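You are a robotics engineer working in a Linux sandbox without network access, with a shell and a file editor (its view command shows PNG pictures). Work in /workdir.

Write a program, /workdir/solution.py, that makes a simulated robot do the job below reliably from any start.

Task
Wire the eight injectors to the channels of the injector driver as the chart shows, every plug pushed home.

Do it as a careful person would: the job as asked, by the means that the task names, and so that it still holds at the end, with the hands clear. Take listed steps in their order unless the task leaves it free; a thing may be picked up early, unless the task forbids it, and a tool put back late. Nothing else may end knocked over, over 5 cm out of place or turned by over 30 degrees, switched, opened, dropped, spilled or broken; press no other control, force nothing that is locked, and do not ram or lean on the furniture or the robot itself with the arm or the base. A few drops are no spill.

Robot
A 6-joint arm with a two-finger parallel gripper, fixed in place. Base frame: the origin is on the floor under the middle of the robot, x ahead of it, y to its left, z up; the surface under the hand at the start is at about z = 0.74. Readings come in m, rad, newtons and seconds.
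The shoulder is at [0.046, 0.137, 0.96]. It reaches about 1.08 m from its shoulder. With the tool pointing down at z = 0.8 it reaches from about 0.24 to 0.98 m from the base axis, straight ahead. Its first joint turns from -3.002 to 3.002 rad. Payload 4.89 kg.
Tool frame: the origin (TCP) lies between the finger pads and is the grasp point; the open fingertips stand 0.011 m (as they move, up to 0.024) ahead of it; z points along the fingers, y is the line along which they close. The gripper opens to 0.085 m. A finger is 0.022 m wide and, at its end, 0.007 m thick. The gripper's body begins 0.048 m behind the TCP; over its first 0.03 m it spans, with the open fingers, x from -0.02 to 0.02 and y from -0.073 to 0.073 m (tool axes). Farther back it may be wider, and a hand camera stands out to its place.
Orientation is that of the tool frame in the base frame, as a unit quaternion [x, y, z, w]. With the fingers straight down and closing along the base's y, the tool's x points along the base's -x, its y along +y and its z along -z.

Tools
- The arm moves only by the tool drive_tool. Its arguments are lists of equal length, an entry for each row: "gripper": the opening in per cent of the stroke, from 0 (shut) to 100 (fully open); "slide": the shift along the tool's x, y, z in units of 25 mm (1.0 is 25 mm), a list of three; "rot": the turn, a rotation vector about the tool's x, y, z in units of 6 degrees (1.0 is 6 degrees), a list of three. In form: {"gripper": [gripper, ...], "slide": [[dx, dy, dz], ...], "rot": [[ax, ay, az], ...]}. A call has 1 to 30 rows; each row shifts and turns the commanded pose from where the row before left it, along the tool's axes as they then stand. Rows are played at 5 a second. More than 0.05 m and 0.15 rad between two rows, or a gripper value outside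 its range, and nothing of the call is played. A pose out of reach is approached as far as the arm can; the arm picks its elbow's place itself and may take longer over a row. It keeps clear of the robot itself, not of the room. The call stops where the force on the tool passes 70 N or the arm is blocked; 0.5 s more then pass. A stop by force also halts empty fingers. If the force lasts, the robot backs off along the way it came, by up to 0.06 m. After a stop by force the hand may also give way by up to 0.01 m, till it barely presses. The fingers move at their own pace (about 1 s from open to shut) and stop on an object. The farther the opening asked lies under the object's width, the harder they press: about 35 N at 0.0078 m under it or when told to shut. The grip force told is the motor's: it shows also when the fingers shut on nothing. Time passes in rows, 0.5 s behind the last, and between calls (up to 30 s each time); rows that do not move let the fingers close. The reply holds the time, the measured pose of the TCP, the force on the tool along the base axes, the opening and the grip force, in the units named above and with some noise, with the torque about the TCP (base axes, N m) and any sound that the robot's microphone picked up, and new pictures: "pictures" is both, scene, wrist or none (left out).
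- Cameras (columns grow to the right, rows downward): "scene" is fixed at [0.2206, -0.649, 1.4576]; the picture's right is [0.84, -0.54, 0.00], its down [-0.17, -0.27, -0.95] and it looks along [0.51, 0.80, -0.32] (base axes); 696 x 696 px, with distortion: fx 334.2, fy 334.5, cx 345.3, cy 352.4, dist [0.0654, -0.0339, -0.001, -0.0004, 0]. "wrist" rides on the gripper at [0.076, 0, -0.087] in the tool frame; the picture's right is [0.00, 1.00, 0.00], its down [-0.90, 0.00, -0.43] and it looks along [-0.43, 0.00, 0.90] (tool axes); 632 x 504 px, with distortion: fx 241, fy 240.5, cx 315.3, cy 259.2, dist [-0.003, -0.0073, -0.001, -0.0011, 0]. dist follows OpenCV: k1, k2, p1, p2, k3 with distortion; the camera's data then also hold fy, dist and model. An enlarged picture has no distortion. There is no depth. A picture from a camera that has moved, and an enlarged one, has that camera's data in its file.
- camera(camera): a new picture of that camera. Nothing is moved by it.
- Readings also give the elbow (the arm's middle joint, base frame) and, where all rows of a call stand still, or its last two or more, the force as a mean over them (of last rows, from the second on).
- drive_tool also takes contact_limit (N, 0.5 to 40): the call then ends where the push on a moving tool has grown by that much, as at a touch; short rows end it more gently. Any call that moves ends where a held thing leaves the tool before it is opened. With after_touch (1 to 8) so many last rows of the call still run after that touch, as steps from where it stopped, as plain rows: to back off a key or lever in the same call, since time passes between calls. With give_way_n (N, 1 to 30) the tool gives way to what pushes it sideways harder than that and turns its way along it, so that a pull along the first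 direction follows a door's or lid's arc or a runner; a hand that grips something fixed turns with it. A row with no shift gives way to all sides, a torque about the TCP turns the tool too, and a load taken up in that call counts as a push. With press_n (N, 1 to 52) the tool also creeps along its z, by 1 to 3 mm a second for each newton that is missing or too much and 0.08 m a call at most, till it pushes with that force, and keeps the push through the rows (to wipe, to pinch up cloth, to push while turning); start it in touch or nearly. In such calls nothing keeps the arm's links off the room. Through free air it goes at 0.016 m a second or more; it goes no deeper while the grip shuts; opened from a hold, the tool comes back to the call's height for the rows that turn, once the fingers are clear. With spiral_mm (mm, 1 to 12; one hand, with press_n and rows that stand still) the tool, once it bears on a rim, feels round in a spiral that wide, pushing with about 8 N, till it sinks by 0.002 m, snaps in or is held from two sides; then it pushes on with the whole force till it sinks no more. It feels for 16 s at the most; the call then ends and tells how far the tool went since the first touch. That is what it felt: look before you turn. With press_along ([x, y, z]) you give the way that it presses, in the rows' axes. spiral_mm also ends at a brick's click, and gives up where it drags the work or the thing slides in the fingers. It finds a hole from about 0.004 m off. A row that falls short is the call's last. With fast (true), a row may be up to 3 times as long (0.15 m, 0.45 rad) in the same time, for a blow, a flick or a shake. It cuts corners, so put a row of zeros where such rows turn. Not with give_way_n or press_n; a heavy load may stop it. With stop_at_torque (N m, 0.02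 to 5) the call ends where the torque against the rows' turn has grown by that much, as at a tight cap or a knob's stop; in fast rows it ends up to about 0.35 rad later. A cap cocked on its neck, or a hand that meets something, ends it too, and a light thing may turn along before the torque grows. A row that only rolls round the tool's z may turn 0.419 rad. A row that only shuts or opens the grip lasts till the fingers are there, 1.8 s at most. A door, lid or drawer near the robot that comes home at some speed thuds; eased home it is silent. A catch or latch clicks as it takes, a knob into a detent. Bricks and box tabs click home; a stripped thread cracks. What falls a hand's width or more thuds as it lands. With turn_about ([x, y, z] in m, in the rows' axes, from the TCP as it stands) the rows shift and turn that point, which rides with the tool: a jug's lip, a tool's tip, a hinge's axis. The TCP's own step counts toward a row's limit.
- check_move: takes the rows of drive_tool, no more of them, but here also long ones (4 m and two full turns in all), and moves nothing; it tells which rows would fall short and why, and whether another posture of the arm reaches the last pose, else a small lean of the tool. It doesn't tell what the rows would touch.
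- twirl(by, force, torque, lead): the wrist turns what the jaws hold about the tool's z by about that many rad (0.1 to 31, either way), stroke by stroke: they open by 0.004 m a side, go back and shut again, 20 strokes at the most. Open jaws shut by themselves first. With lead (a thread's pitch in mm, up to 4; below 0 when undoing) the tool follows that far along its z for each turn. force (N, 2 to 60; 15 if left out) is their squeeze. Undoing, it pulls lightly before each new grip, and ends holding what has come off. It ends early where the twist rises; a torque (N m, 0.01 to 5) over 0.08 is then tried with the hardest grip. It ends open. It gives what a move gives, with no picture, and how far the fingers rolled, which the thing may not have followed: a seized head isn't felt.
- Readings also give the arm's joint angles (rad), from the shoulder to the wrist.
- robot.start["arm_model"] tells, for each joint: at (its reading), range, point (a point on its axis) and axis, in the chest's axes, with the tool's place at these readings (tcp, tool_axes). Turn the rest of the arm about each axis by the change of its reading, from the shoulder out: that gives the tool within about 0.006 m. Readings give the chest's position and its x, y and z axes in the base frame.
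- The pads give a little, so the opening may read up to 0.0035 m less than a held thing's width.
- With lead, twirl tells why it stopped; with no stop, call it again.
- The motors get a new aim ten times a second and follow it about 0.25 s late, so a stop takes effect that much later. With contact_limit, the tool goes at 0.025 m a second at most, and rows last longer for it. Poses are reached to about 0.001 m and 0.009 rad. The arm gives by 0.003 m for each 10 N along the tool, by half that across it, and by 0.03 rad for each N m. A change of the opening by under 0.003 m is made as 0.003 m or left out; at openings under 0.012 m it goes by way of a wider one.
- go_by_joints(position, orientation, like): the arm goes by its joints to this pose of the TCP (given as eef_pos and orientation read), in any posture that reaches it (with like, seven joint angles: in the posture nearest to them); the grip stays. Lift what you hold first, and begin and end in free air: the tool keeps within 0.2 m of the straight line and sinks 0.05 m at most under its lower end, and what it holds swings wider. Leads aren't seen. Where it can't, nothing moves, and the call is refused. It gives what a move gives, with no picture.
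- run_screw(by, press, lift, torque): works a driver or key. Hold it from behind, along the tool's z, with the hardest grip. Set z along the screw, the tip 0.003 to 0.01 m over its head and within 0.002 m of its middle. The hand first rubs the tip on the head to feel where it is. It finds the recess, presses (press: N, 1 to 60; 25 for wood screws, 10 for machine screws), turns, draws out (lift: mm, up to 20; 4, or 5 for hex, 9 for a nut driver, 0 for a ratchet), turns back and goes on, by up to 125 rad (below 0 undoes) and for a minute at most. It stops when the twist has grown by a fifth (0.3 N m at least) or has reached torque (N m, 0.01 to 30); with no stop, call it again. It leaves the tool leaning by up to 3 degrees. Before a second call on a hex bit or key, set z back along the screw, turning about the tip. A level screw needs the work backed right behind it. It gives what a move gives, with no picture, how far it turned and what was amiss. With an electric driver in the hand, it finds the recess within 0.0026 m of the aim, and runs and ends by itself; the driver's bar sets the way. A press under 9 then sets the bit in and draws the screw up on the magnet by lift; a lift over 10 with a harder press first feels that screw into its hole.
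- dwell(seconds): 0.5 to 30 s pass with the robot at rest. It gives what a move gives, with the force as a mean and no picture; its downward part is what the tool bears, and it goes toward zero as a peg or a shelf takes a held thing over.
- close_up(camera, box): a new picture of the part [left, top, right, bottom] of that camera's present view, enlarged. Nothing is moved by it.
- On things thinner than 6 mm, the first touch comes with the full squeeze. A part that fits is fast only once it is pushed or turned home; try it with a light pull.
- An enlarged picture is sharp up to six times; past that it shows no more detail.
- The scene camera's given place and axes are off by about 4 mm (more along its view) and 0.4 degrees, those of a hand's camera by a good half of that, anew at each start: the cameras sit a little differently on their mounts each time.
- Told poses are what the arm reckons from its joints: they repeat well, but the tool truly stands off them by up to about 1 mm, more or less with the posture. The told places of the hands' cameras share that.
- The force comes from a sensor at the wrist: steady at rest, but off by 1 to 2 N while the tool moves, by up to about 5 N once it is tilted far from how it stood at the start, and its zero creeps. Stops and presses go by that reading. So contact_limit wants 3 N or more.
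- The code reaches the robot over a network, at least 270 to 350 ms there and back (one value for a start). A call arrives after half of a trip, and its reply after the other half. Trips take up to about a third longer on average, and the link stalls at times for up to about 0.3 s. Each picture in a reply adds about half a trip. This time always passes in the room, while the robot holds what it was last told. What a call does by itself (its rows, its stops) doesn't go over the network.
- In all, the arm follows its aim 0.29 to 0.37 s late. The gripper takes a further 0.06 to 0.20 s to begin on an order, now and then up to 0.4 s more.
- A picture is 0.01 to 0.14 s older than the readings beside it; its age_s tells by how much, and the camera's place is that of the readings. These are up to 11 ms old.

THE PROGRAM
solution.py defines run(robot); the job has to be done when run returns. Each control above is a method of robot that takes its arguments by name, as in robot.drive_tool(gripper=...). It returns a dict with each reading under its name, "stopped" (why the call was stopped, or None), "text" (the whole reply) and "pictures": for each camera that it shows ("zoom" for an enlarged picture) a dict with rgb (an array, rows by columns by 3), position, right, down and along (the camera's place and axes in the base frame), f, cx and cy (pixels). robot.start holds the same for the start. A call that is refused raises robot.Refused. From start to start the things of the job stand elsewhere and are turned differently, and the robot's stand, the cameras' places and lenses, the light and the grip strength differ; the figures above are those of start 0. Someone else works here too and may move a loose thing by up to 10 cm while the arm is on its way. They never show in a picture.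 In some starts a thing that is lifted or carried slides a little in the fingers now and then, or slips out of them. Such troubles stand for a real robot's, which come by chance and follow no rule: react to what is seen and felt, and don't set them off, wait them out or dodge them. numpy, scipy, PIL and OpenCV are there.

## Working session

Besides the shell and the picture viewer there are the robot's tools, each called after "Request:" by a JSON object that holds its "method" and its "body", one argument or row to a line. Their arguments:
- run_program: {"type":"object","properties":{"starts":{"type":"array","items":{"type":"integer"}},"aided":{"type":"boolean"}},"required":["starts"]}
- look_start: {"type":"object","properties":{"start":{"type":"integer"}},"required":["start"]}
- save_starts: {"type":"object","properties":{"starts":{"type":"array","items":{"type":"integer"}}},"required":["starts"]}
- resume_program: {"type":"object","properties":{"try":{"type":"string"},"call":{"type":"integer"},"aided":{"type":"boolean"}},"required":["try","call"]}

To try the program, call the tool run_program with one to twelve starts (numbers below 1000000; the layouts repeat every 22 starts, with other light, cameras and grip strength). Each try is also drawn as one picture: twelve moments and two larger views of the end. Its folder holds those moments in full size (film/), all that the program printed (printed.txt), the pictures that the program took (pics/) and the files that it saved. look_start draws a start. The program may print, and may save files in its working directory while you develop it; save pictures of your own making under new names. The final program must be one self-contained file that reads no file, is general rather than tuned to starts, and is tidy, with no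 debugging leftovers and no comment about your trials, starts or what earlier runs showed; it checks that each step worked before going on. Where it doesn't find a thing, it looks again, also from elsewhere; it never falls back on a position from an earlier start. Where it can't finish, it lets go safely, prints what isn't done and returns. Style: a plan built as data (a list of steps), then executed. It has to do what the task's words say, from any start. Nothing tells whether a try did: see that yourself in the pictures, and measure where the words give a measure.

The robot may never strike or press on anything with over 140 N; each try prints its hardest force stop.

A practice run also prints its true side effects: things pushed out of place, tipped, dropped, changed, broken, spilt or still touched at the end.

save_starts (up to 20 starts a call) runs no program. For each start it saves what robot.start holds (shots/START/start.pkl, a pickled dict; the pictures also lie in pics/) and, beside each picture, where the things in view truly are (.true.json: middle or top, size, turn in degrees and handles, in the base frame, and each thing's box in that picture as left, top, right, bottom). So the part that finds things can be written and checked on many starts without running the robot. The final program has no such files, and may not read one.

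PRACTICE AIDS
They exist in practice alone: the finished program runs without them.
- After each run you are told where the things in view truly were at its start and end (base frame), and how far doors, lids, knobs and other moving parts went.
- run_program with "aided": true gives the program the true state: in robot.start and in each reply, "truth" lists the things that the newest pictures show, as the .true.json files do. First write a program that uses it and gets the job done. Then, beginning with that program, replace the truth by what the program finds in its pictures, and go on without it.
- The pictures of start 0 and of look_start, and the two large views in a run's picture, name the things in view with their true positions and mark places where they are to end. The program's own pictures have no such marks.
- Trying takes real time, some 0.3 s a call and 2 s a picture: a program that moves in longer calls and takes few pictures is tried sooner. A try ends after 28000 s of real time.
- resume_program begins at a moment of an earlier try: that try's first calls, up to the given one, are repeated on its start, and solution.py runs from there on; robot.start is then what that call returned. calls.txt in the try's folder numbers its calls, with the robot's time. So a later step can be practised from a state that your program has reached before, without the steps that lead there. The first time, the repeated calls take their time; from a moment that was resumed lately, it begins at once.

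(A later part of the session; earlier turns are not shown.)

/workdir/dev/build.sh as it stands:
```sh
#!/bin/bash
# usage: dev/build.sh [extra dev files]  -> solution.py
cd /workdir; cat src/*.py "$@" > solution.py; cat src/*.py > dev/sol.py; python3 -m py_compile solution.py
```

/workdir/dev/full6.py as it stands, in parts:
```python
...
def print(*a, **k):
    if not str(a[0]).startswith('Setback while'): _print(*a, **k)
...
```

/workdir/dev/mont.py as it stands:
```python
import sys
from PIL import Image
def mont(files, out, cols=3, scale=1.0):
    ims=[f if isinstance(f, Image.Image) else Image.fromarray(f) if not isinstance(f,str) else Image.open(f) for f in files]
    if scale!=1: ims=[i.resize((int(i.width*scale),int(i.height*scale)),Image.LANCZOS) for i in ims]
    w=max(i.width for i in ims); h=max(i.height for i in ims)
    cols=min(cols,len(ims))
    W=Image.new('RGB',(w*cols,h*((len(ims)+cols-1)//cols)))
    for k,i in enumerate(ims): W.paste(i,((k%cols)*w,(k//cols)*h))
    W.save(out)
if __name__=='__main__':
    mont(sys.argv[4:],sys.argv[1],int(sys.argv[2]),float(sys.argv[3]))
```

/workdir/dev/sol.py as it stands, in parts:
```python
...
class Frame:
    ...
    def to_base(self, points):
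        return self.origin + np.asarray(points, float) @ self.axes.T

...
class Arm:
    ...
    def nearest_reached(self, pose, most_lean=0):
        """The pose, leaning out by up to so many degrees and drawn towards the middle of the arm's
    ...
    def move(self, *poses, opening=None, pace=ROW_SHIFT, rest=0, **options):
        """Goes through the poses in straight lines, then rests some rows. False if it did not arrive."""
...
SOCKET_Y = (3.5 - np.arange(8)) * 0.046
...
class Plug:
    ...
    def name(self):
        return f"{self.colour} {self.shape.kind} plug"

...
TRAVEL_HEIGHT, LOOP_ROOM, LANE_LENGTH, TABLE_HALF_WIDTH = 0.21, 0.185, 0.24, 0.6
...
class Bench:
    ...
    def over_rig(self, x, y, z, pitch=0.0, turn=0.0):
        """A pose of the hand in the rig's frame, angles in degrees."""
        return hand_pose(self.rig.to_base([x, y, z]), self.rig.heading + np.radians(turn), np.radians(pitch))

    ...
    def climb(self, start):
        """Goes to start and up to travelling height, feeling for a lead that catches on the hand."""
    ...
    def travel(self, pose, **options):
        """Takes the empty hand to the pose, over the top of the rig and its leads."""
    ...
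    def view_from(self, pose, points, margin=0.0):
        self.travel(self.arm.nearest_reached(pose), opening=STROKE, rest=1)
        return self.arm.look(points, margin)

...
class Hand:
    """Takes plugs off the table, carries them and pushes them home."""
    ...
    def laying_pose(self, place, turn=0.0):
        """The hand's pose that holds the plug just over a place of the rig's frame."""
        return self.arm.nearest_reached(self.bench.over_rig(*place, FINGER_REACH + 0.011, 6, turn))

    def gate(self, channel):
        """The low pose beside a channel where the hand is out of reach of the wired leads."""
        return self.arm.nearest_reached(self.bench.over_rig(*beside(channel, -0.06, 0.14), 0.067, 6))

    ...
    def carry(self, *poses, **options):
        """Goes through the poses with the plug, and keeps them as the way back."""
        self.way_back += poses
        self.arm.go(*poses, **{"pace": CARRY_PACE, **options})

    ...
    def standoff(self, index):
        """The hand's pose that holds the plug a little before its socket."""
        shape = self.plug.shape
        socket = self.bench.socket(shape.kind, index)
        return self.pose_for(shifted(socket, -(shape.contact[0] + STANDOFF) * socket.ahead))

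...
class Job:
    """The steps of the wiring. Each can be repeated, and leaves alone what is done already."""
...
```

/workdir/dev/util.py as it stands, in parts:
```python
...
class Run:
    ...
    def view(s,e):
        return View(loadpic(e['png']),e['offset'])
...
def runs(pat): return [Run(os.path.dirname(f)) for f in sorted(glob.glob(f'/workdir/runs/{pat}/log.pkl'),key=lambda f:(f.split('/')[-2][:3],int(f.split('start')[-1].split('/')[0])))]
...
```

View /workdir/pics/a.png

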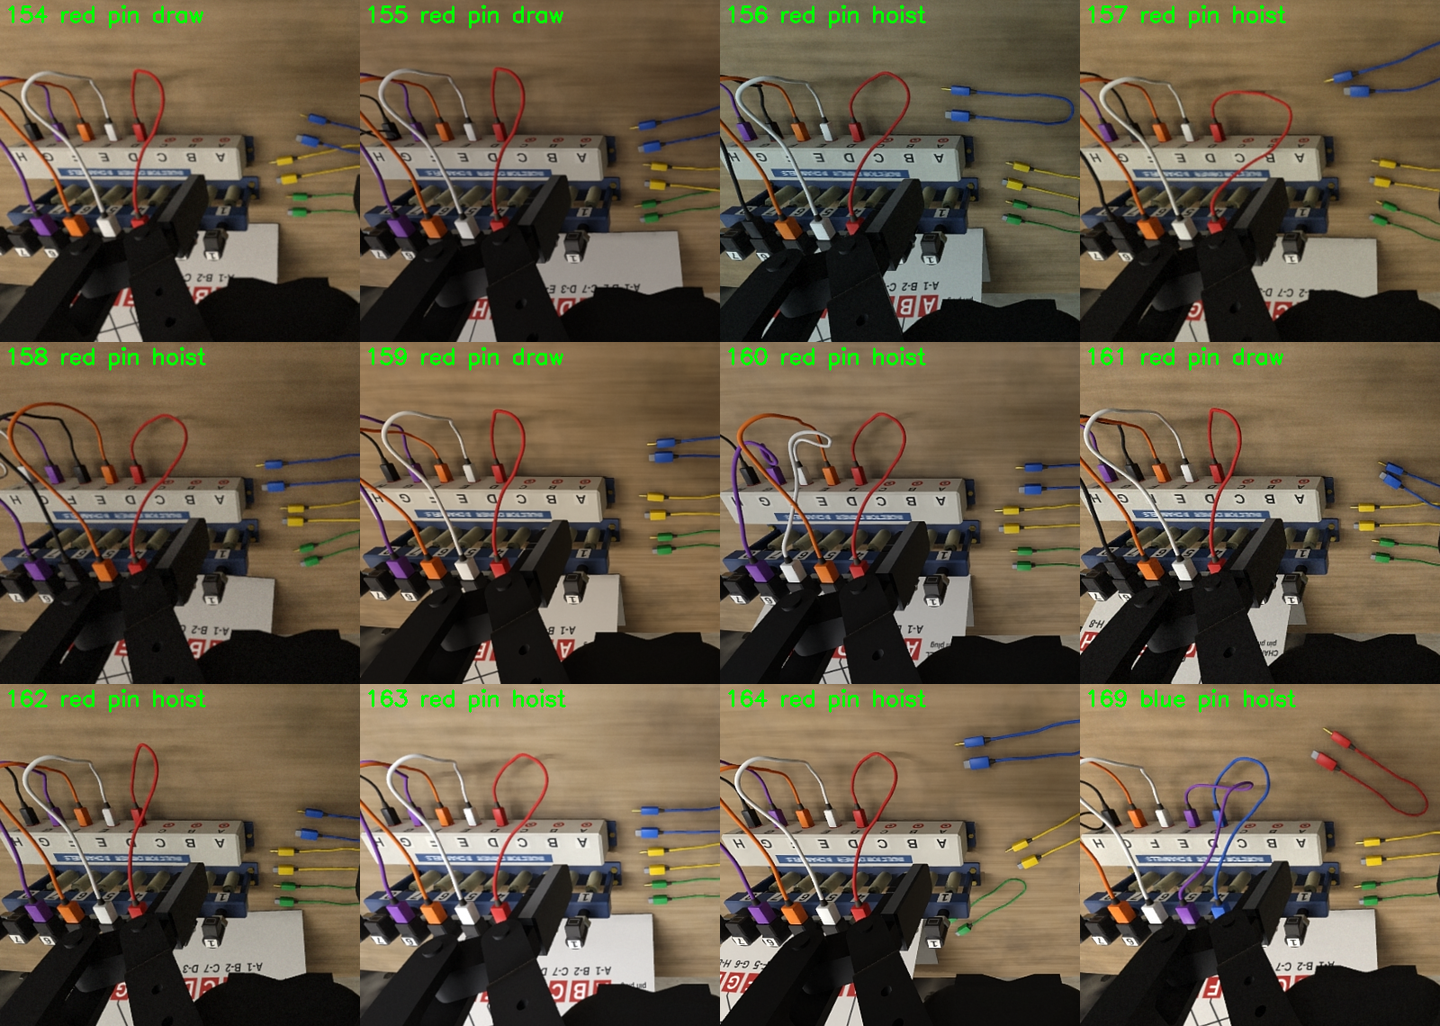

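```bash
cd /workdir; python3 - <<'E'
import re,glob
for f in sorted(glob.glob('runs/039_*/trace.txt')):
    out=[]; cur=None
    for l in open(f):
        m=re.search(r'STEP plug_channel (\w)',l)
        if m and m[1]!=cur: cur=m[1]; out.append(' |'+cur)
        m=re.search(r'grip (\w+) (\w+) plug True \[(-?\d+), (-?\d+), \d+\] (-?\d+)',l)
        if m: out.append(f'{m[1][:2]}.{m[2][0]}({m[3]},{m[4]}){m[5]}')
        if 'mv draw_in' in l: out.append('d')
        if re.search(r'mv hoist_and_lay \[\S+ \S+ [56]\d\]',l): out.append('H')
    s=' '.join(out); print(f[14:17], s[:s.index('|H')])
E
```

```text
154  |D re.p(-150,195)-109 d re.f(-86,150)42  |E wh.p(-163,-277)63 H wh.f(-122,-248)-71  |F or.p(-70,-226)69 d or.f(-38,-226)-32  |G pu.p(58,-305)77 H pu.f(-104,-356)-73  
155  |D re.p(-146,148)-94 d re.f(-82,129)38  |E wh.p(-123,-216)76 H wh.f(-106,-258)-67  |F or.p(-16,-256)73 d or.f(-24,-247)-32  |G pu.p(176,-211)104 H pu.f(-108,-366)-73  
156  |D re.p(-159,189)-74 H re.f(-88,329)56  |E wh.p(-111,-160)88 d wh.f(-67,-144)-33  |F or.p(-46,-254)90 d or.f(-27,-233)-29  |G bl.p(191,-281)73 H bl.f(-125,-328)-70  
157  |D re.p(-91,141)-60 H re.f(-67,327)84  |E wh.p(-151,-173)70 d wh.f(-90,-168)-44  |F or.p(-76,-283)87 d or.f(-46,-258)-41  |G bl.f(194,-305)61 H bl.p(-82,-176)45 d bl.f(-117,-333)-62  
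158  |D re.p(-147,165)-60 H re.f(-89,278)68  |E or.p(-104,-186)87 H or.f(-142,-249)-79  |F bl.p(130,-323)82 H bl.n(-112,-348)-74 d bl.f(-91,-156)-35  |G pu.f(68,-280)70 H pu.p(-93,-210)37 d pu.f(-146,-338)-72  
159  |D re.p(-184,255)-115 d re.f(-95,161)46  |E wh.p(-159,-274)62 H wh.n(-116,-252)-69 d wh.f(-89,-113)-34  |F or.p(-95,-219)76 d or.f(-56,-208)-38  |G pu.p(64,-321)91 H pu.f(-92,-317)-54  
160  |D re.p(-151,193)-52 H re.p(-25,23)0 re.f(-81,204)46  |E or.p(-59,-232)115 H or.f(-117,-239)-68  |F wh.p(-85,-145)111 d wh.f(-59,-134)-11  |G pu.p(79,-284)87 H pu.f(-90,-361)-59  
161  |D re.p(-127,225)-80 d re.f(-79,203)52  |E wh.p(-170,-209)81 H wh.f(-99,-274)-71  |F or.p(-76,-176)112 d or.f(-49,-151)-9  |G bl.p(156,-262)95 H bl.f(-94,-318)-58  
162  |D re.p(-111,198)-129 H re.f(-120,259)61  |E wh.p(-115,-158)111 H wh.c(-139,-236)-80 d wh.f(-45,-103)-12  |F or.p(-116,-274)98 d or.f(-69,-237)-42  |G pu.p(71,-284)109 H pu.f(-97,-344)-65  
163  |D re.p(-93,245)-99 H re.f(-120,267)77  |E wh.p(-108,-220)61 H wh.f(-110,-257)-70  |F or.p(-16,-279)82 d or.f(-24,-257)-37  |G pu.p(68,-268)100 H pu.f(-88,-302)-53  
164  |D re.p(-111,148)-108 H re.f(-93,301)40  |E wh.p(-150,-187)106 H wh.f(-100,-272)-72  |F or.p(-27,-270)74 d or.f(-26,-257)-36  |G pu.p(65,-259)86 H pu.f(-102,-351)-66  
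169  |D bl.p(-42,236)-65 H bl.f(-125,287)73  |E pu.p(185,-205)107 H pu.n(-96,-258)-27 d pu.f(-108,-103)-3  |F wh.p(-160,-284)128 H wh.f(-92,-306)-56  |G or.n(-80,-199)58 H or.c(-115,-235)64 d or.p(-69,-167)54 d or.f(-182,-319)-92 d or.f(-82,-205)-32  
```

Request:
{"method": "save_starts", "body": {
  "starts": [113,116,135,136,138,157,158,160]
}}

```text
shots/113: start.pkl, pics/000_scene.true.json, pics/000_wrist.true.json
shots/116: start.pkl, pics/000_scene.true.json, pics/000_wrist.true.json
shots/135: start.pkl, pics/000_scene.true.json, pics/000_wrist.true.json
shots/136: start.pkl, pics/000_scene.true.json, pics/000_wrist.true.json
shots/138: start.pkl, pics/000_scene.true.json, pics/000_wrist.true.json
shots/157: start.pkl, pics/000_scene.true.json, pics/000_wrist.true.json
shots/158: start.pkl, pics/000_scene.true.json, pics/000_wrist.true.json
shots/160: start.pkl, pics/000_scene.true.json, pics/000_wrist.true.json
```

```bash
cd /workdir
cat > dev/mkvar.py <<'E'
# usage: mkvar.py "3,4,6" "113,114" ... -> dev/var.py : VARIANT() by start pose
import sys,pickle
T={tuple(round(v,3) for v in pickle.load(open(f'/workdir/shots/{k}/start.pkl','rb'))['eef_pos']):i for i,a in enumerate(sys.argv[1:]) for k in a.split(',')}
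open('/workdir/dev/var.py','w').write(f'''
VT = {T!r}
def VARIANT(): return min(VT.items(), key=lambda kv: np.linalg.norm(np.array(kv[0]) - G['p'].start['eef_pos']))[1]
''')
print(len(T))
E
python3 dev/mkvar.py 3,4,6 113,114,116 135,136,138 157,158,160
cat > dev/exp_d.py <<'E'

def bring(self, channel, injector):
    arm, b, v = self.arm, self.bench, VARIANT()
    if v == 1: self.carry(b.over_rig(-0.06, 0.14, 0.04, 6), b.over_rig(-0.035, 0.065, 0.04, 6), rest=5)
    b.climb(self.gate(channel))
    self.way_back = [self.laying_pose(self.resting_place), self.gate(channel), arm.aim]
    above = arm.nearest_reached(b.over_rig(0.01, SOCKET_Y[injector], TRAVEL_HEIGHT, 6))
    if v == 2: self.carry(b.over_rig(-0.04, -0.04, 0.17, 6, 80), b.over_rig(-0.04, -0.06, 0.12, 6, 80), rest=5)
    self.carry(above, self.standoff(injector), rest=1)
Hand.bring_to_injector = bring
_ch = Job.choose_plug
Job.choose_plug = lambda self, c: (_ch(self, c)[0], VARIANT() == 0)
def shot(job):
    b = job.bench; b.view_from(b.over_rig(-0.1, 0.05, 0.3, 20), b.rig.to_base([-0.02, 0.05, 0.08]), 0.13); T('SHOT')
def comb(job):
    b, arm = job.bench, job.arm
    b.travel(b.over_rig(-0.06, 0.2, 0.04, 6), opening=0.014)
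    arm.move(*[b.over_rig(x, y, z, 6) for x, y, z in ((-0.06, 0.2, 0.03), (-0.06, 0.069, 0.03), (-0.06, 0.069, 0.068), (-0.06, -0.04, 0.068))], contact_limit=8, rest=3)
    arm.move(b.over_rig(-0.06, 0.2, 0.068, 6), contact_limit=8)
def wiring_plan(job): return [('a', job.plug_channel, 3), ('b', job.plug_injector, 3), ('s', lambda: shot(job)), ('c', lambda: comb(job)), ('s', lambda: shot(job))]
ROUNDS = 1
Job.report = lambda self: None
E
dev/build.sh dev/hooks.py dev/full5.py dev/var.py dev/exp_d.py
```

```text
12
```

Request:
{"method": "run_program", "body": {
  "starts": [3,4,6,113,114,116,135,136,138,157,158,160],
  "aided": true
}}

```text
start 3: the program ran to its end; ended at 147 s after 76 calls; force stops 0; side effects: none; picture: runs/041_start3/film.png
truly, at the start (base frame, m): red injector lead middle [0.366, 0.379, 0.744]; red pin plug middle [0.449, 0.298, 0.746], turned -103.0 degrees; red flat plug middle [0.455, 0.34, 0.746], turned -103.0 degrees; blue injector lead middle [0.28, 0.456, 0.743]; blue pin plug middle [0.342, 0.36, 0.746], turned -137.0 degrees; blue flat plug middle [0.37, 0.391, 0.746], turned -137.0 degrees; yellow injector lead middle [0.389, 0.623, 0.743]; yellow pin plug middle [0.432, 0.518, 0.746], turned -147.0 degrees; yellow flat plug middle [0.466, 0.544, 0.746], turned -147.0 degrees; green injector lead middle [0.482, 0.71, 0.743]; green pin plug middle [0.498, 0.598, 0.746], turned -161.0 degrees; green flat plug middle [0.537, 0.614, 0.746], turned -161.0 degrees; white injector lead middle [0.686, -0.046, 0.743]; white pin plug middle [0.617, 0.045, 0.746], turned 26.0 degrees; white flat plug middle [0.656, 0.061, 0.746], turned 26.0 degrees; orange injector lead middle [0.835, -0.052, 0.743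]
truly, at the end (base frame, m): red injector lead middle [0.536, 0.264, 0.808]; red pin plug middle [0.58, 0.273, 0.77], turned -45.0 degrees; red flat plug middle [0.609, 0.366, 0.885], turned -42.0 degrees; blue injector lead middle [0.335, 0.39, 0.743]; blue pin plug middle [0.342, 0.28, 0.746], turned -165.0 degrees; blue flat plug middle [0.374, 0.286, 0.746], turned -168.0 degrees; yellow injector lead middle [0.389, 0.623, 0.743]; yellow pin plug middle [0.432, 0.518, 0.746], turned -147.0 degrees; yellow flat plug middle [0.466, 0.544, 0.746], turned -147.0 degrees; green injector lead middle [0.482, 0.71, 0.743]; green pin plug middle [0.498, 0.598, 0.746], turned -161.0 degrees; green flat plug middle [0.537, 0.614, 0.746], turned -161.0 degrees; white injector lead middle [0.686, -0.046, 0.743]; white pin plug middle [0.617, 0.045, 0.746], turned 26.0 degrees; white flat plug middle [0.656, 0.061, 0.746], turned 26.0 degrees; orange injector lead middle [0.835, -0.052, 0.743]
snaps; 2; pops; 0; thuds; 0

start 4: the program ran to its end; ended at 132 s after 73 calls; force stops 0; side effects: none; picture: runs/041_start4/film.png
truly, at the start (base frame, m): red injector lead middle [0.253, 0.358, 0.743]; red pin plug middle [0.356, 0.312, 0.746], turned -103.0 degrees; red flat plug middle [0.363, 0.353, 0.746], turned -104.0 degrees; blue injector lead middle [0.312, 0.543, 0.743]; blue pin plug middle [0.383, 0.454, 0.746], turned -131.0 degrees; blue flat plug middle [0.408, 0.488, 0.746], turned -131.0 degrees; yellow injector lead middle [0.347, 0.631, 0.743]; yellow pin plug middle [0.417, 0.544, 0.746], turned -133.0 degrees; yellow flat plug middle [0.436, 0.567, 0.746], turned -135.0 degrees; green injector lead middle [0.376, 0.696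, 0.743]; green pin plug middle [0.468, 0.631, 0.746], turned -116.0 degrees; green flat plug middle [0.483, 0.667, 0.746], turned -115.0 degrees; white injector lead middle [0.817, -0.019, 0.744]; white pin plug middle [0.704, 0.003, 0.746], turned 70.0 degrees; white flat plug middle [0.724, 0.036, 0.746], turned 70.0 degrees; orange injector lead middle [0.708, 0.031, 0.747]
truly, at the end (base frame, m): red injector lead middle [0.504, 0.282, 0.855]; red pin plug middle [0.544, 0.308, 0.77], turned -45.0 degrees; red flat plug middle [0.573, 0.402, 0.886], turned -45.0 degrees; blue injector lead middle [0.312, 0.543, 0.743]; blue pin plug middle [0.383, 0.454, 0.746], turned -131.0 degrees; blue flat plug middle [0.408, 0.488, 0.746], turned -131.0 degrees; yellow injector lead middle [0.347, 0.631, 0.743]; yellow pin plug middle [0.417, 0.544, 0.746], turned -133.0 degrees; yellow flat plug middle [0.436, 0.567, 0.746], turned -135.0 degrees; green injector lead middle [0.376, 0.696, 0.743]; green pin plug middle [0.468, 0.631, 0.746], turned -116.0 degrees; green flat plug middle [0.483, 0.667, 0.746], turned -115.0 degrees; white injector lead middle [0.817, -0.019, 0.744]; white pin plug middle [0.704, 0.003, 0.746], turned 70.0 degrees; white flat plug middle [0.724, 0.036, 0.746], turned 70.0 degrees; orange injector lead middle [0.708, 0.031, 0.747]
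snaps; 2; pops; 0; thuds; 0

start 6: the program ran to its end; ended at 139 s after 71 calls; force stops 0; side effects: none; picture: runs/041_start6/film.png
truly, at the start (base frame, m): red injector lead middle [0.226, 0.431, 0.743]; red pin plug middle [0.335, 0.399, 0.746], turned -96.0 degrees; red flat plug middle [0.336, 0.441, 0.746], turned -96.0 degrees; blue injector lead middle [0.272, 0.666, 0.743]; blue pin plug middle [0.339, 0.574, 0.746], turned -133.0 degrees; blue flat plug middle [0.366, 0.607, 0.746], turned -133.0 degrees; yellow injector lead middle [0.359, 0.7, 0.743]; yellow pin plug middle [0.426, 0.608, 0.746], turned -133.0 degrees; yellow flat plug middle [0.453, 0.641, 0.746], turned -133.0 degrees; green injector lead middle [0.413, 0.795, 0.743]; green pin plug middle [0.476, 0.701, 0.746], turned -135.0 degrees; green flat plug middle [0.504, 0.732, 0.746], turned -135.0 degrees; white injector lead middle [0.693, 0.16, 0.743]; white pin plug middle [0.604, 0.213, 0.746], turned 67.0 degrees; white flat plug middle [0.623, 0.25, 0.746], turned 66.0 degrees; orange injector lead middle [0.795, 0.15, 0.743]
truly, at the end (base frame, m): red injector lead middle [0.503, 0.354, 0.856]; red pin plug middle [0.544, 0.379, 0.77], turned -46.0 degrees; red flat plug middle [0.574, 0.473, 0.886], turned -45.0 degrees; blue injector lead middle [0.272, 0.666, 0.743]; blue pin plug middle [0.339, 0.574, 0.746], turned -133.0 degrees; blue flat plug middle [0.366, 0.607, 0.746], turned -133.0 degrees; yellow injector lead middle [0.359, 0.7, 0.743]; yellow pin plug middle [0.426, 0.608, 0.746], turned -133.0 degrees; yellow flat plug middle [0.453, 0.641, 0.746], turned -133.0 degrees; green injector lead middle [0.413, 0.795, 0.743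]; green pin plug middle [0.476, 0.701, 0.746], turned -135.0 degrees; green flat plug middle [0.504, 0.732, 0.746], turned -135.0 degrees; white injector lead middle [0.693, 0.16, 0.743]; white pin plug middle [0.604, 0.213, 0.746], turned 67.0 degrees; white flat plug middle [0.623, 0.25, 0.746], turned 66.0 degrees; orange injector lead middle [0.795, 0.15, 0.743]
snaps; 2; pops; 0; thuds; 0

start 113: the program ran to its end; ended at 193 s after 101 calls; force stops 0; side effects: none; picture: runs/041_start113/film.png
truly, at the start (base frame, m): red injector lead middle [0.366, 0.379, 0.744]; red pin plug middle [0.449, 0.298, 0.746], turned -103.0 degrees; red flat plug middle [0.455, 0.34, 0.746], turned -103.0 degrees; blue injector lead middle [0.28, 0.456, 0.743]; blue pin plug middle [0.342, 0.36, 0.746], turned -137.0 degrees; blue flat plug middle [0.37, 0.391, 0.746], turned -137.0 degrees; yellow injector lead middle [0.389, 0.623, 0.743]; yellow pin plug middle [0.432, 0.518, 0.746], turned -147.0 degrees; yellow flat plug middle [0.466, 0.544, 0.746], turned -147.0 degrees; green injector lead middle [0.482, 0.71, 0.743]; green pin plug middle [0.498, 0.598, 0.746], turned -161.0 degrees; green flat plug middle [0.537, 0.614, 0.746], turned -161.0 degrees; white injector lead middle [0.686, -0.046, 0.743]; white pin plug middle [0.617, 0.045, 0.746], turned 26.0 degrees; white flat plug middle [0.656, 0.061, 0.746], turned 26.0 degrees; orange injector lead middle [0.835, -0.052, 0.743]
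truly, at the end (base frame, m): red injector lead middle [0.53, 0.304, 0.797]; red pin plug middle [0.58, 0.273, 0.77], turned -45.0 degrees; red flat plug middle [0.609, 0.367, 0.886], turned -45.0 degrees; blue injector lead middle [0.28, 0.453, 0.743]; blue pin plug middle [0.344, 0.359, 0.746], turned -132.0 degrees; blue flat plug middle [0.37, 0.391, 0.746], turned -138.0 degrees; yellow injector lead middle [0.389, 0.623, 0.743]; yellow pin plug middle [0.432, 0.518, 0.746], turned -147.0 degrees; yellow flat plug middle [0.466, 0.544, 0.746], turned -147.0 degrees; green injector lead middle [0.482, 0.71, 0.743]; green pin plug middle [0.498, 0.598, 0.746], turned -161.0 degrees; green flat plug middle [0.537, 0.614, 0.746], turned -161.0 degrees; white injector lead middle [0.686, -0.046, 0.743]; white pin plug middle [0.617, 0.045, 0.746], turned 26.0 degrees; white flat plug middle [0.656, 0.061, 0.746], turned 26.0 degrees; orange injector lead middle [0.835, -0.052, 0.743]
snaps; 2; pops; 0; thuds; 0

start 114: the program ran to its end; ended at 169 s after 76 calls; force stops 0; side effects: none; picture: runs/041_start114/film.png
truly, at the start (base frame, m): red injector lead middle [0.253, 0.358, 0.743]; red pin plug middle [0.356, 0.312, 0.746], turned -103.0 degrees; red flat plug middle [0.363, 0.353, 0.746], turned -104.0 degrees; blue injector lead middle [0.312, 0.543, 0.743]; blue pin plug middle [0.383, 0.454, 0.746], turned -131.0 degrees; blue flat plug middle [0.408, 0.488, 0.746], turned -131.0 degrees; yellow injector lead middle [0.347, 0.631, 0.743]; yellow pin plug middle [0.417, 0.544, 0.746], turned -133.0 degrees; yellow flat plug middle [0.436, 0.567, 0.746], turned -135.0 degrees; green injector lead middle [0.376,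 0.696, 0.743]; green pin plug middle [0.468, 0.631, 0.746], turned -116.0 degrees; green flat plug middle [0.483, 0.667, 0.746], turned -115.0 degrees; white injector lead middle [0.817, -0.019, 0.744]; white pin plug middle [0.704, 0.003, 0.746], turned 70.0 degrees; white flat plug middle [0.724, 0.036, 0.746], turned 70.0 degrees; orange injector lead middle [0.708, 0.031, 0.747]
truly, at the end (base frame, m): red injector lead middle [0.503, 0.279, 0.844]; red pin plug middle [0.545, 0.308, 0.77], turned -44.0 degrees; red flat plug middle [0.574, 0.402, 0.886], turned -45.0 degrees; blue injector lead middle [0.312, 0.543, 0.743]; blue pin plug middle [0.383, 0.454, 0.746], turned -131.0 degrees; blue flat plug middle [0.408, 0.488, 0.746], turned -131.0 degrees; yellow injector lead middle [0.347, 0.631, 0.743]; yellow pin plug middle [0.417, 0.544, 0.746], turned -133.0 degrees; yellow flat plug middle [0.436, 0.567, 0.746], turned -135.0 degrees; green injector lead middle [0.376, 0.696, 0.743]; green pin plug middle [0.468, 0.631, 0.746], turned -116.0 degrees; green flat plug middle [0.483, 0.667, 0.746], turned -115.0 degrees; white injector lead middle [0.817, -0.019, 0.744]; white pin plug middle [0.704, 0.003, 0.746], turned 70.0 degrees; white flat plug middle [0.724, 0.036, 0.746], turned 70.0 degrees; orange injector lead middle [0.708, 0.031, 0.747]
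snaps; 2; pops; 0; thuds; 0

start 116: the program ran to its end; ended at 164 s after 75 calls; force stops 0; side effects: none; picture: runs/041_start116/film.png
truly, at the start (base frame, m): red injector lead middle [0.226, 0.431, 0.743]; red pin plug middle [0.335, 0.399, 0.746], turned -96.0 degrees; red flat plug middle [0.336, 0.441, 0.746], turned -96.0 degrees; blue injector lead middle [0.272, 0.666, 0.743]; blue pin plug middle [0.339, 0.574, 0.746], turned -133.0 degrees; blue flat plug middle [0.366, 0.607, 0.746], turned -133.0 degrees; yellow injector lead middle [0.359, 0.7, 0.743]; yellow pin plug middle [0.426, 0.608, 0.746], turned -133.0 degrees; yellow flat plug middle [0.453, 0.641, 0.746], turned -133.0 degrees; green injector lead middle [0.413, 0.795, 0.743]; green pin plug middle [0.476, 0.701, 0.746], turned -135.0 degrees; green flat plug middle [0.504, 0.732, 0.746], turned -135.0 degrees; white injector lead middle [0.693, 0.16, 0.743]; white pin plug middle [0.604, 0.213, 0.746], turned 67.0 degrees; white flat plug middle [0.623, 0.25, 0.746], turned 66.0 degrees; orange injector lead middle [0.795, 0.15, 0.743]
truly, at the end (base frame, m): red injector lead middle [0.491, 0.363, 0.842]; red pin plug middle [0.544, 0.379, 0.77], turned -45.0 degrees; red flat plug middle [0.573, 0.473, 0.886], turned -45.0 degrees; blue injector lead middle [0.272, 0.666, 0.743]; blue pin plug middle [0.339, 0.574, 0.746], turned -133.0 degrees; blue flat plug middle [0.366, 0.607, 0.746], turned -133.0 degrees; yellow injector lead middle [0.359, 0.7, 0.743]; yellow pin plug middle [0.426, 0.608, 0.746], turned -133.0 degrees; yellow flat plug middle [0.453, 0.641, 0.746], turned -133.0 degrees; green injector lead middle [0.413, 0.795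, 0.743]; green pin plug middle [0.476, 0.701, 0.746], turned -135.0 degrees; green flat plug middle [0.504, 0.732, 0.746], turned -135.0 degrees; white injector lead middle [0.693, 0.16, 0.743]; white pin plug middle [0.604, 0.213, 0.746], turned 67.0 degrees; white flat plug middle [0.623, 0.25, 0.746], turned 66.0 degrees; orange injector lead middle [0.795, 0.15, 0.743]
snaps; 2; pops; 0; thuds; 0

start 135: the program ran to its end; ended at 169 s after 77 calls; force stops 0; side effects: none; picture: runs/041_start135/film.png
truly, at the start (base frame, m): red injector lead middle [0.366, 0.379, 0.744]; red pin plug middle [0.449, 0.298, 0.746], turned -103.0 degrees; red flat plug middle [0.455, 0.34, 0.746], turned -103.0 degrees; blue injector lead middle [0.28, 0.456, 0.743]; blue pin plug middle [0.342, 0.36, 0.746], turned -137.0 degrees; blue flat plug middle [0.37, 0.391, 0.746], turned -137.0 degrees; yellow injector lead middle [0.389, 0.623, 0.743]; yellow pin plug middle [0.432, 0.518, 0.746], turned -147.0 degrees; yellow flat plug middle [0.466, 0.544, 0.746], turned -147.0 degrees; green injector lead middle [0.482, 0.71, 0.743]; green pin plug middle [0.498, 0.598, 0.746], turned -161.0 degrees; green flat plug middle [0.537, 0.614, 0.746], turned -161.0 degrees; white injector lead middle [0.686, -0.046, 0.743]; white pin plug middle [0.617, 0.045, 0.746], turned 26.0 degrees; white flat plug middle [0.656, 0.061, 0.746], turned 26.0 degrees; orange injector lead middle [0.835, -0.052, 0.743]
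truly, at the end (base frame, m): red injector lead middle [0.532, 0.26, 0.83]; red pin plug middle [0.58, 0.273, 0.77], turned -45.0 degrees; red flat plug middle [0.609, 0.367, 0.886], turned -45.0 degrees; blue injector lead middle [0.28, 0.454, 0.743]; blue pin plug middle [0.345, 0.362, 0.746], turned -129.0 degrees; blue flat plug middle [0.37, 0.391, 0.746], turned -137.0 degrees; yellow injector lead middle [0.389, 0.623, 0.743]; yellow pin plug middle [0.432, 0.518, 0.746], turned -147.0 degrees; yellow flat plug middle [0.466, 0.544, 0.746], turned -147.0 degrees; green injector lead middle [0.482, 0.71, 0.743]; green pin plug middle [0.498, 0.598, 0.746], turned -161.0 degrees; green flat plug middle [0.537, 0.614, 0.746], turned -161.0 degrees; white injector lead middle [0.686, -0.046, 0.743]; white pin plug middle [0.617, 0.045, 0.746], turned 26.0 degrees; white flat plug middle [0.656, 0.061, 0.746], turned 26.0 degrees; orange injector lead middle [0.835, -0.052, 0.743]
snaps; 2; pops; 0; thuds; 0

start 136: the program ran to its end; ended at 164 s after 76 calls; force stops 0; side effects: none; picture: runs/041_start136/film.png
truly, at the start (base frame, m): red injector lead middle [0.253, 0.358, 0.743]; red pin plug middle [0.356, 0.312, 0.746], turned -103.0 degrees; red flat plug middle [0.363, 0.353, 0.746], turned -104.0 degrees; blue injector lead middle [0.312, 0.543, 0.743]; blue pin plug middle [0.383, 0.454, 0.746], turned -131.0 degrees; blue flat plug middle [0.408, 0.488, 0.746], turned -131.0 degrees; yellow injector lead middle [0.347, 0.631, 0.743]; yellow pin plug middle [0.417, 0.544, 0.746], turned -133.0 degrees; yellow flat plug middle [0.436, 0.567, 0.746], turned -135.0 degrees; green injector lead middle [0.376, 0.696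, 0.743]; green pin plug middle [0.468, 0.631, 0.746], turned -116.0 degrees; green flat plug middle [0.483, 0.667, 0.746], turned -115.0 degrees; white injector lead middle [0.817, -0.019, 0.744]; white pin plug middle [0.704, 0.003, 0.746], turned 70.0 degrees; white flat plug middle [0.724, 0.036, 0.746], turned 70.0 degrees; orange injector lead middle [0.708, 0.031, 0.747]
truly, at the end (base frame, m): red injector lead middle [0.5, 0.279, 0.845]; red pin plug middle [0.545, 0.308, 0.77], turned -44.0 degrees; red flat plug middle [0.574, 0.401, 0.886], turned -42.0 degrees; blue injector lead middle [0.312, 0.543, 0.743]; blue pin plug middle [0.383, 0.454, 0.746], turned -131.0 degrees; blue flat plug middle [0.408, 0.488, 0.746], turned -131.0 degrees; yellow injector lead middle [0.347, 0.631, 0.743]; yellow pin plug middle [0.417, 0.544, 0.746], turned -133.0 degrees; yellow flat plug middle [0.436, 0.567, 0.746], turned -135.0 degrees; green injector lead middle [0.376, 0.696, 0.743]; green pin plug middle [0.468, 0.631, 0.746], turned -116.0 degrees; green flat plug middle [0.483, 0.667, 0.746], turned -115.0 degrees; white injector lead middle [0.817, -0.019, 0.744]; white pin plug middle [0.704, 0.003, 0.746], turned 70.0 degrees; white flat plug middle [0.724, 0.036, 0.746], turned 70.0 degrees; orange injector lead middle [0.708, 0.031, 0.747]
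snaps; 2; pops; 0; thuds; 0

start 138: the program ran to its end; ended at 166 s after 80 calls; force stops 0; side effects: none; picture: runs/041_start138/film.png
truly, at the start (base frame, m): red injector lead middle [0.226, 0.431, 0.743]; red pin plug middle [0.335, 0.399, 0.746], turned -96.0 degrees; red flat plug middle [0.336, 0.441, 0.746], turned -96.0 degrees; blue injector lead middle [0.272, 0.666, 0.743]; blue pin plug middle [0.339, 0.574, 0.746], turned -133.0 degrees; blue flat plug middle [0.366, 0.607, 0.746], turned -133.0 degrees; yellow injector lead middle [0.359, 0.7, 0.743]; yellow pin plug middle [0.426, 0.608, 0.746], turned -133.0 degrees; yellow flat plug middle [0.453, 0.641, 0.746], turned -133.0 degrees; green injector lead middle [0.413, 0.795, 0.743]; green pin plug middle [0.476, 0.701, 0.746], turned -135.0 degrees; green flat plug middle [0.504, 0.732, 0.746], turned -135.0 degrees; white injector lead middle [0.693, 0.16, 0.743]; white pin plug middle [0.604, 0.213, 0.746], turned 67.0 degrees; white flat plug middle [0.623, 0.25, 0.746], turned 66.0 degrees; orange injector lead middle [0.795, 0.15, 0.743]
truly, at the end (base frame, m): red injector lead middle [0.499, 0.35, 0.845]; red pin plug middle [0.545, 0.379, 0.77], turned -44.0 degrees; red flat plug middle [0.574, 0.472, 0.886], turned -42.0 degrees; blue injector lead middle [0.272, 0.666, 0.743]; blue pin plug middle [0.339, 0.574, 0.746], turned -133.0 degrees; blue flat plug middle [0.366, 0.607, 0.746], turned -133.0 degrees; yellow injector lead middle [0.359, 0.7, 0.743]; yellow pin plug middle [0.426, 0.608, 0.746], turned -133.0 degrees; yellow flat plug middle [0.453, 0.641, 0.746], turned -133.0 degrees; green injector lead middle [0.413, 0.795,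 0.743]; green pin plug middle [0.476, 0.701, 0.746], turned -135.0 degrees; green flat plug middle [0.504, 0.732, 0.746], turned -135.0 degrees; white injector lead middle [0.693, 0.16, 0.743]; white pin plug middle [0.604, 0.213, 0.746], turned 67.0 degrees; white flat plug middle [0.623, 0.25, 0.746], turned 66.0 degrees; orange injector lead middle [0.795, 0.15, 0.743]
snaps; 2; pops; 0; thuds; 0

start 157: the program ran to its end; ended at 195 s after 98 calls; force stops 0; side effects: none; picture: runs/041_start157/film.png
truly, at the start (base frame, m): red injector lead middle [0.366, 0.379, 0.744]; red pin plug middle [0.449, 0.298, 0.746], turned -103.0 degrees; red flat plug middle [0.455, 0.34, 0.746], turned -103.0 degrees; blue injector lead middle [0.28, 0.456, 0.743]; blue pin plug middle [0.342, 0.36, 0.746], turned -137.0 degrees; blue flat plug middle [0.37, 0.391, 0.746], turned -137.0 degrees; yellow injector lead middle [0.389, 0.623, 0.743]; yellow pin plug middle [0.432, 0.518, 0.746], turned -147.0 degrees; yellow flat plug middle [0.466, 0.544, 0.746], turned -147.0 degrees; green injector lead middle [0.482, 0.71, 0.743]; green pin plug middle [0.498, 0.598, 0.746], turned -161.0 degrees; green flat plug middle [0.537, 0.614, 0.746], turned -161.0 degrees; white injector lead middle [0.686, -0.046, 0.743]; white pin plug middle [0.617, 0.045, 0.746], turned 26.0 degrees; white flat plug middle [0.656, 0.061, 0.746], turned 26.0 degrees; orange injector lead middle [0.835, -0.052, 0.743]
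truly, at the end (base frame, m): red injector lead middle [0.529, 0.303, 0.796]; red pin plug middle [0.58, 0.273, 0.77], turned -45.0 degrees; red flat plug middle [0.609, 0.367, 0.886], turned -45.0 degrees; blue injector lead middle [0.279, 0.454, 0.743]; blue pin plug middle [0.345, 0.363, 0.746], turned -130.0 degrees; blue flat plug middle [0.37, 0.391, 0.746], turned -137.0 degrees; yellow injector lead middle [0.389, 0.623, 0.743]; yellow pin plug middle [0.432, 0.518, 0.746], turned -147.0 degrees; yellow flat plug middle [0.466, 0.544, 0.746], turned -147.0 degrees; green injector lead middle [0.482, 0.71, 0.743]; green pin plug middle [0.498, 0.598, 0.746], turned -161.0 degrees; green flat plug middle [0.537, 0.614, 0.746], turned -161.0 degrees; white injector lead middle [0.686, -0.046, 0.743]; white pin plug middle [0.617, 0.045, 0.746], turned 26.0 degrees; white flat plug middle [0.656, 0.061, 0.746], turned 26.0 degrees; orange injector lead middle [0.835, -0.052, 0.743]
snaps; 2; pops; 0; thuds; 0

start 158: the program ran to its end; ended at 161 s after 75 calls; force stops 0; side effects: none; picture: runs/041_start158/film.png
truly, at the start (base frame, m): red injector lead middle [0.253, 0.358, 0.743]; red pin plug middle [0.356, 0.312, 0.746], turned -103.0 degrees; red flat plug middle [0.363, 0.353, 0.746], turned -104.0 degrees; blue injector lead middle [0.312, 0.543, 0.743]; blue pin plug middle [0.383, 0.454, 0.746], turned -131.0 degrees; blue flat plug middle [0.408, 0.488, 0.746], turned -131.0 degrees; yellow injector lead middle [0.347, 0.631, 0.743]; yellow pin plug middle [0.417, 0.544, 0.746], turned -133.0 degrees; yellow flat plug middle [0.436, 0.567, 0.746], turned -135.0 degrees; green injector lead middle [0.376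, 0.696, 0.743]; green pin plug middle [0.468, 0.631, 0.746], turned -116.0 degrees; green flat plug middle [0.483, 0.667, 0.746], turned -115.0 degrees; white injector lead middle [0.817, -0.019, 0.744]; white pin plug middle [0.704, 0.003, 0.746], turned 70.0 degrees; white flat plug middle [0.724, 0.036, 0.746], turned 70.0 degrees; orange injector lead middle [0.708, 0.031, 0.747]
truly, at the end (base frame, m): red injector lead middle [0.489, 0.295, 0.84]; red pin plug middle [0.544, 0.308, 0.77], turned -45.0 degrees; red flat plug middle [0.573, 0.402, 0.886], turned -45.0 degrees; blue injector lead middle [0.312, 0.543, 0.743]; blue pin plug middle [0.383, 0.454, 0.746], turned -131.0 degrees; blue flat plug middle [0.408, 0.488, 0.746], turned -131.0 degrees; yellow injector lead middle [0.347, 0.631, 0.743]; yellow pin plug middle [0.417, 0.544, 0.746], turned -133.0 degrees; yellow flat plug middle [0.436, 0.567, 0.746], turned -135.0 degrees; green injector lead middle [0.376, 0.696, 0.743]; green pin plug middle [0.468, 0.631, 0.746], turned -116.0 degrees; green flat plug middle [0.483, 0.667, 0.746], turned -115.0 degrees; white injector lead middle [0.817, -0.019, 0.744]; white pin plug middle [0.704, 0.003, 0.746], turned 70.0 degrees; white flat plug middle [0.724, 0.036, 0.746], turned 70.0 degrees; orange injector lead middle [0.708, 0.031, 0.747]
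snaps; 2; pops; 0; thuds; 0

start 160: the program ran to its end; ended at 152 s after 73 calls; force stops 0; side effects: none; picture: runs/041_start160/film.png
truly, at the start (base frame, m): red injector lead middle [0.226, 0.431, 0.743]; red pin plug middle [0.335, 0.399, 0.746], turned -96.0 degrees; red flat plug middle [0.336, 0.441, 0.746], turned -96.0 degrees; blue injector lead middle [0.272, 0.666, 0.743]; blue pin plug middle [0.339, 0.574, 0.746], turned -133.0 degrees; blue flat plug middle [0.366, 0.607, 0.746], turned -133.0 degrees; yellow injector lead middle [0.359, 0.7, 0.743]; yellow pin plug middle [0.426, 0.608, 0.746], turned -133.0 degrees; yellow flat plug middle [0.453, 0.641, 0.746], turned -133.0 degrees; green injector lead middle [0.413, 0.795, 0.743]; green pin plug middle [0.476, 0.701, 0.746], turned -135.0 degrees; green flat plug middle [0.504, 0.732, 0.746], turned -135.0 degrees; white injector lead middle [0.693, 0.16, 0.743]; white pin plug middle [0.604, 0.213, 0.746], turned 67.0 degrees; white flat plug middle [0.623, 0.25, 0.746], turned 66.0 degrees; orange injector lead middle [0.795, 0.15, 0.743]
truly, at the end (base frame, m): red injector lead middle [0.492, 0.363, 0.843]; red pin plug middle [0.544, 0.379, 0.77], turned -45.0 degrees; red flat plug middle [0.573, 0.473, 0.886], turned -45.0 degrees; blue injector lead middle [0.272, 0.666, 0.743]; blue pin plug middle [0.339, 0.574, 0.746], turned -133.0 degrees; blue flat plug middle [0.366, 0.607, 0.746], turned -133.0 degrees; yellow injector lead middle [0.359, 0.7, 0.743]; yellow pin plug middle [0.426, 0.608, 0.746], turned -133.0 degrees; yellow flat plug middle [0.453, 0.641, 0.746], turned -133.0 degrees; green injector lead middle [0.413, 0.795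, 0.743]; green pin plug middle [0.476, 0.701, 0.746], turned -135.0 degrees; green flat plug middle [0.504, 0.732, 0.746], turned -135.0 degrees; white injector lead middle [0.693, 0.16, 0.743]; white pin plug middle [0.604, 0.213, 0.746], turned 67.0 degrees; white flat plug middle [0.623, 0.25, 0.746], turned 66.0 degrees; orange injector lead middle [0.795, 0.15, 0.743]
snaps; 2; pops; 0; thuds; 0
```

```bash
cd /workdir/dev; cat > t_shots.py <<'E'
from util import *
import re
rows=[[],[],[],[]]
ims=[]
for r in runs(sys.argv[1]):
    P=[int(re.search(r' p(\d+)',l)[1]) for l in open(r.dir+'/trace.txt') if 'SHOT' in l]
    for k,p in enumerate(P):
        im=r.view(r.log[p]).rgb[20:460,130:500].copy(); cv2.putText(im,r.name[9:]+' '+'abcdef'[k],(5,34),0,1.2,(0,255,0),3); ims.append(im)
mont(ims,'/workdir/pics/a.png',int(sys.argv[2]),float(sys.argv[3]))
E
python3 t_shots.py '041_*' 6 0.55; grep -h "mv comb\|mv bring .*stopped" ../runs/041_*/trace.txt | grep stopped | cut -c1-100
```

```text
 140.6 c68 p24    mv comb [-59, -8, 68] 0 F [2.4, 3.1, -0.6] w 13.6 stopped in row 8: the force on t
 143.7 c72 p25    mv comb [-59, -9, 68] 1 F [2.1, 2.8, 0.1] w 13.5 stopped in row 8: the force on th
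 122.4 c68 p27    mv comb [-58, -32, 70] 0 F [2.5, 4.1, 2.0] w 15.8 stopped in row 9: the force on t
 109.4 c65 p24    mv comb [-58, -8, 67] 0 F [1.6, 4.2, -1.3] w 13.2 stopped in row 8: the force on t
 115.7 c63 p22    mv comb [-59, -6, 67] 0 F [1.3, 2.0, -1.0] w 13.6 stopped in row 8: the force on t
```

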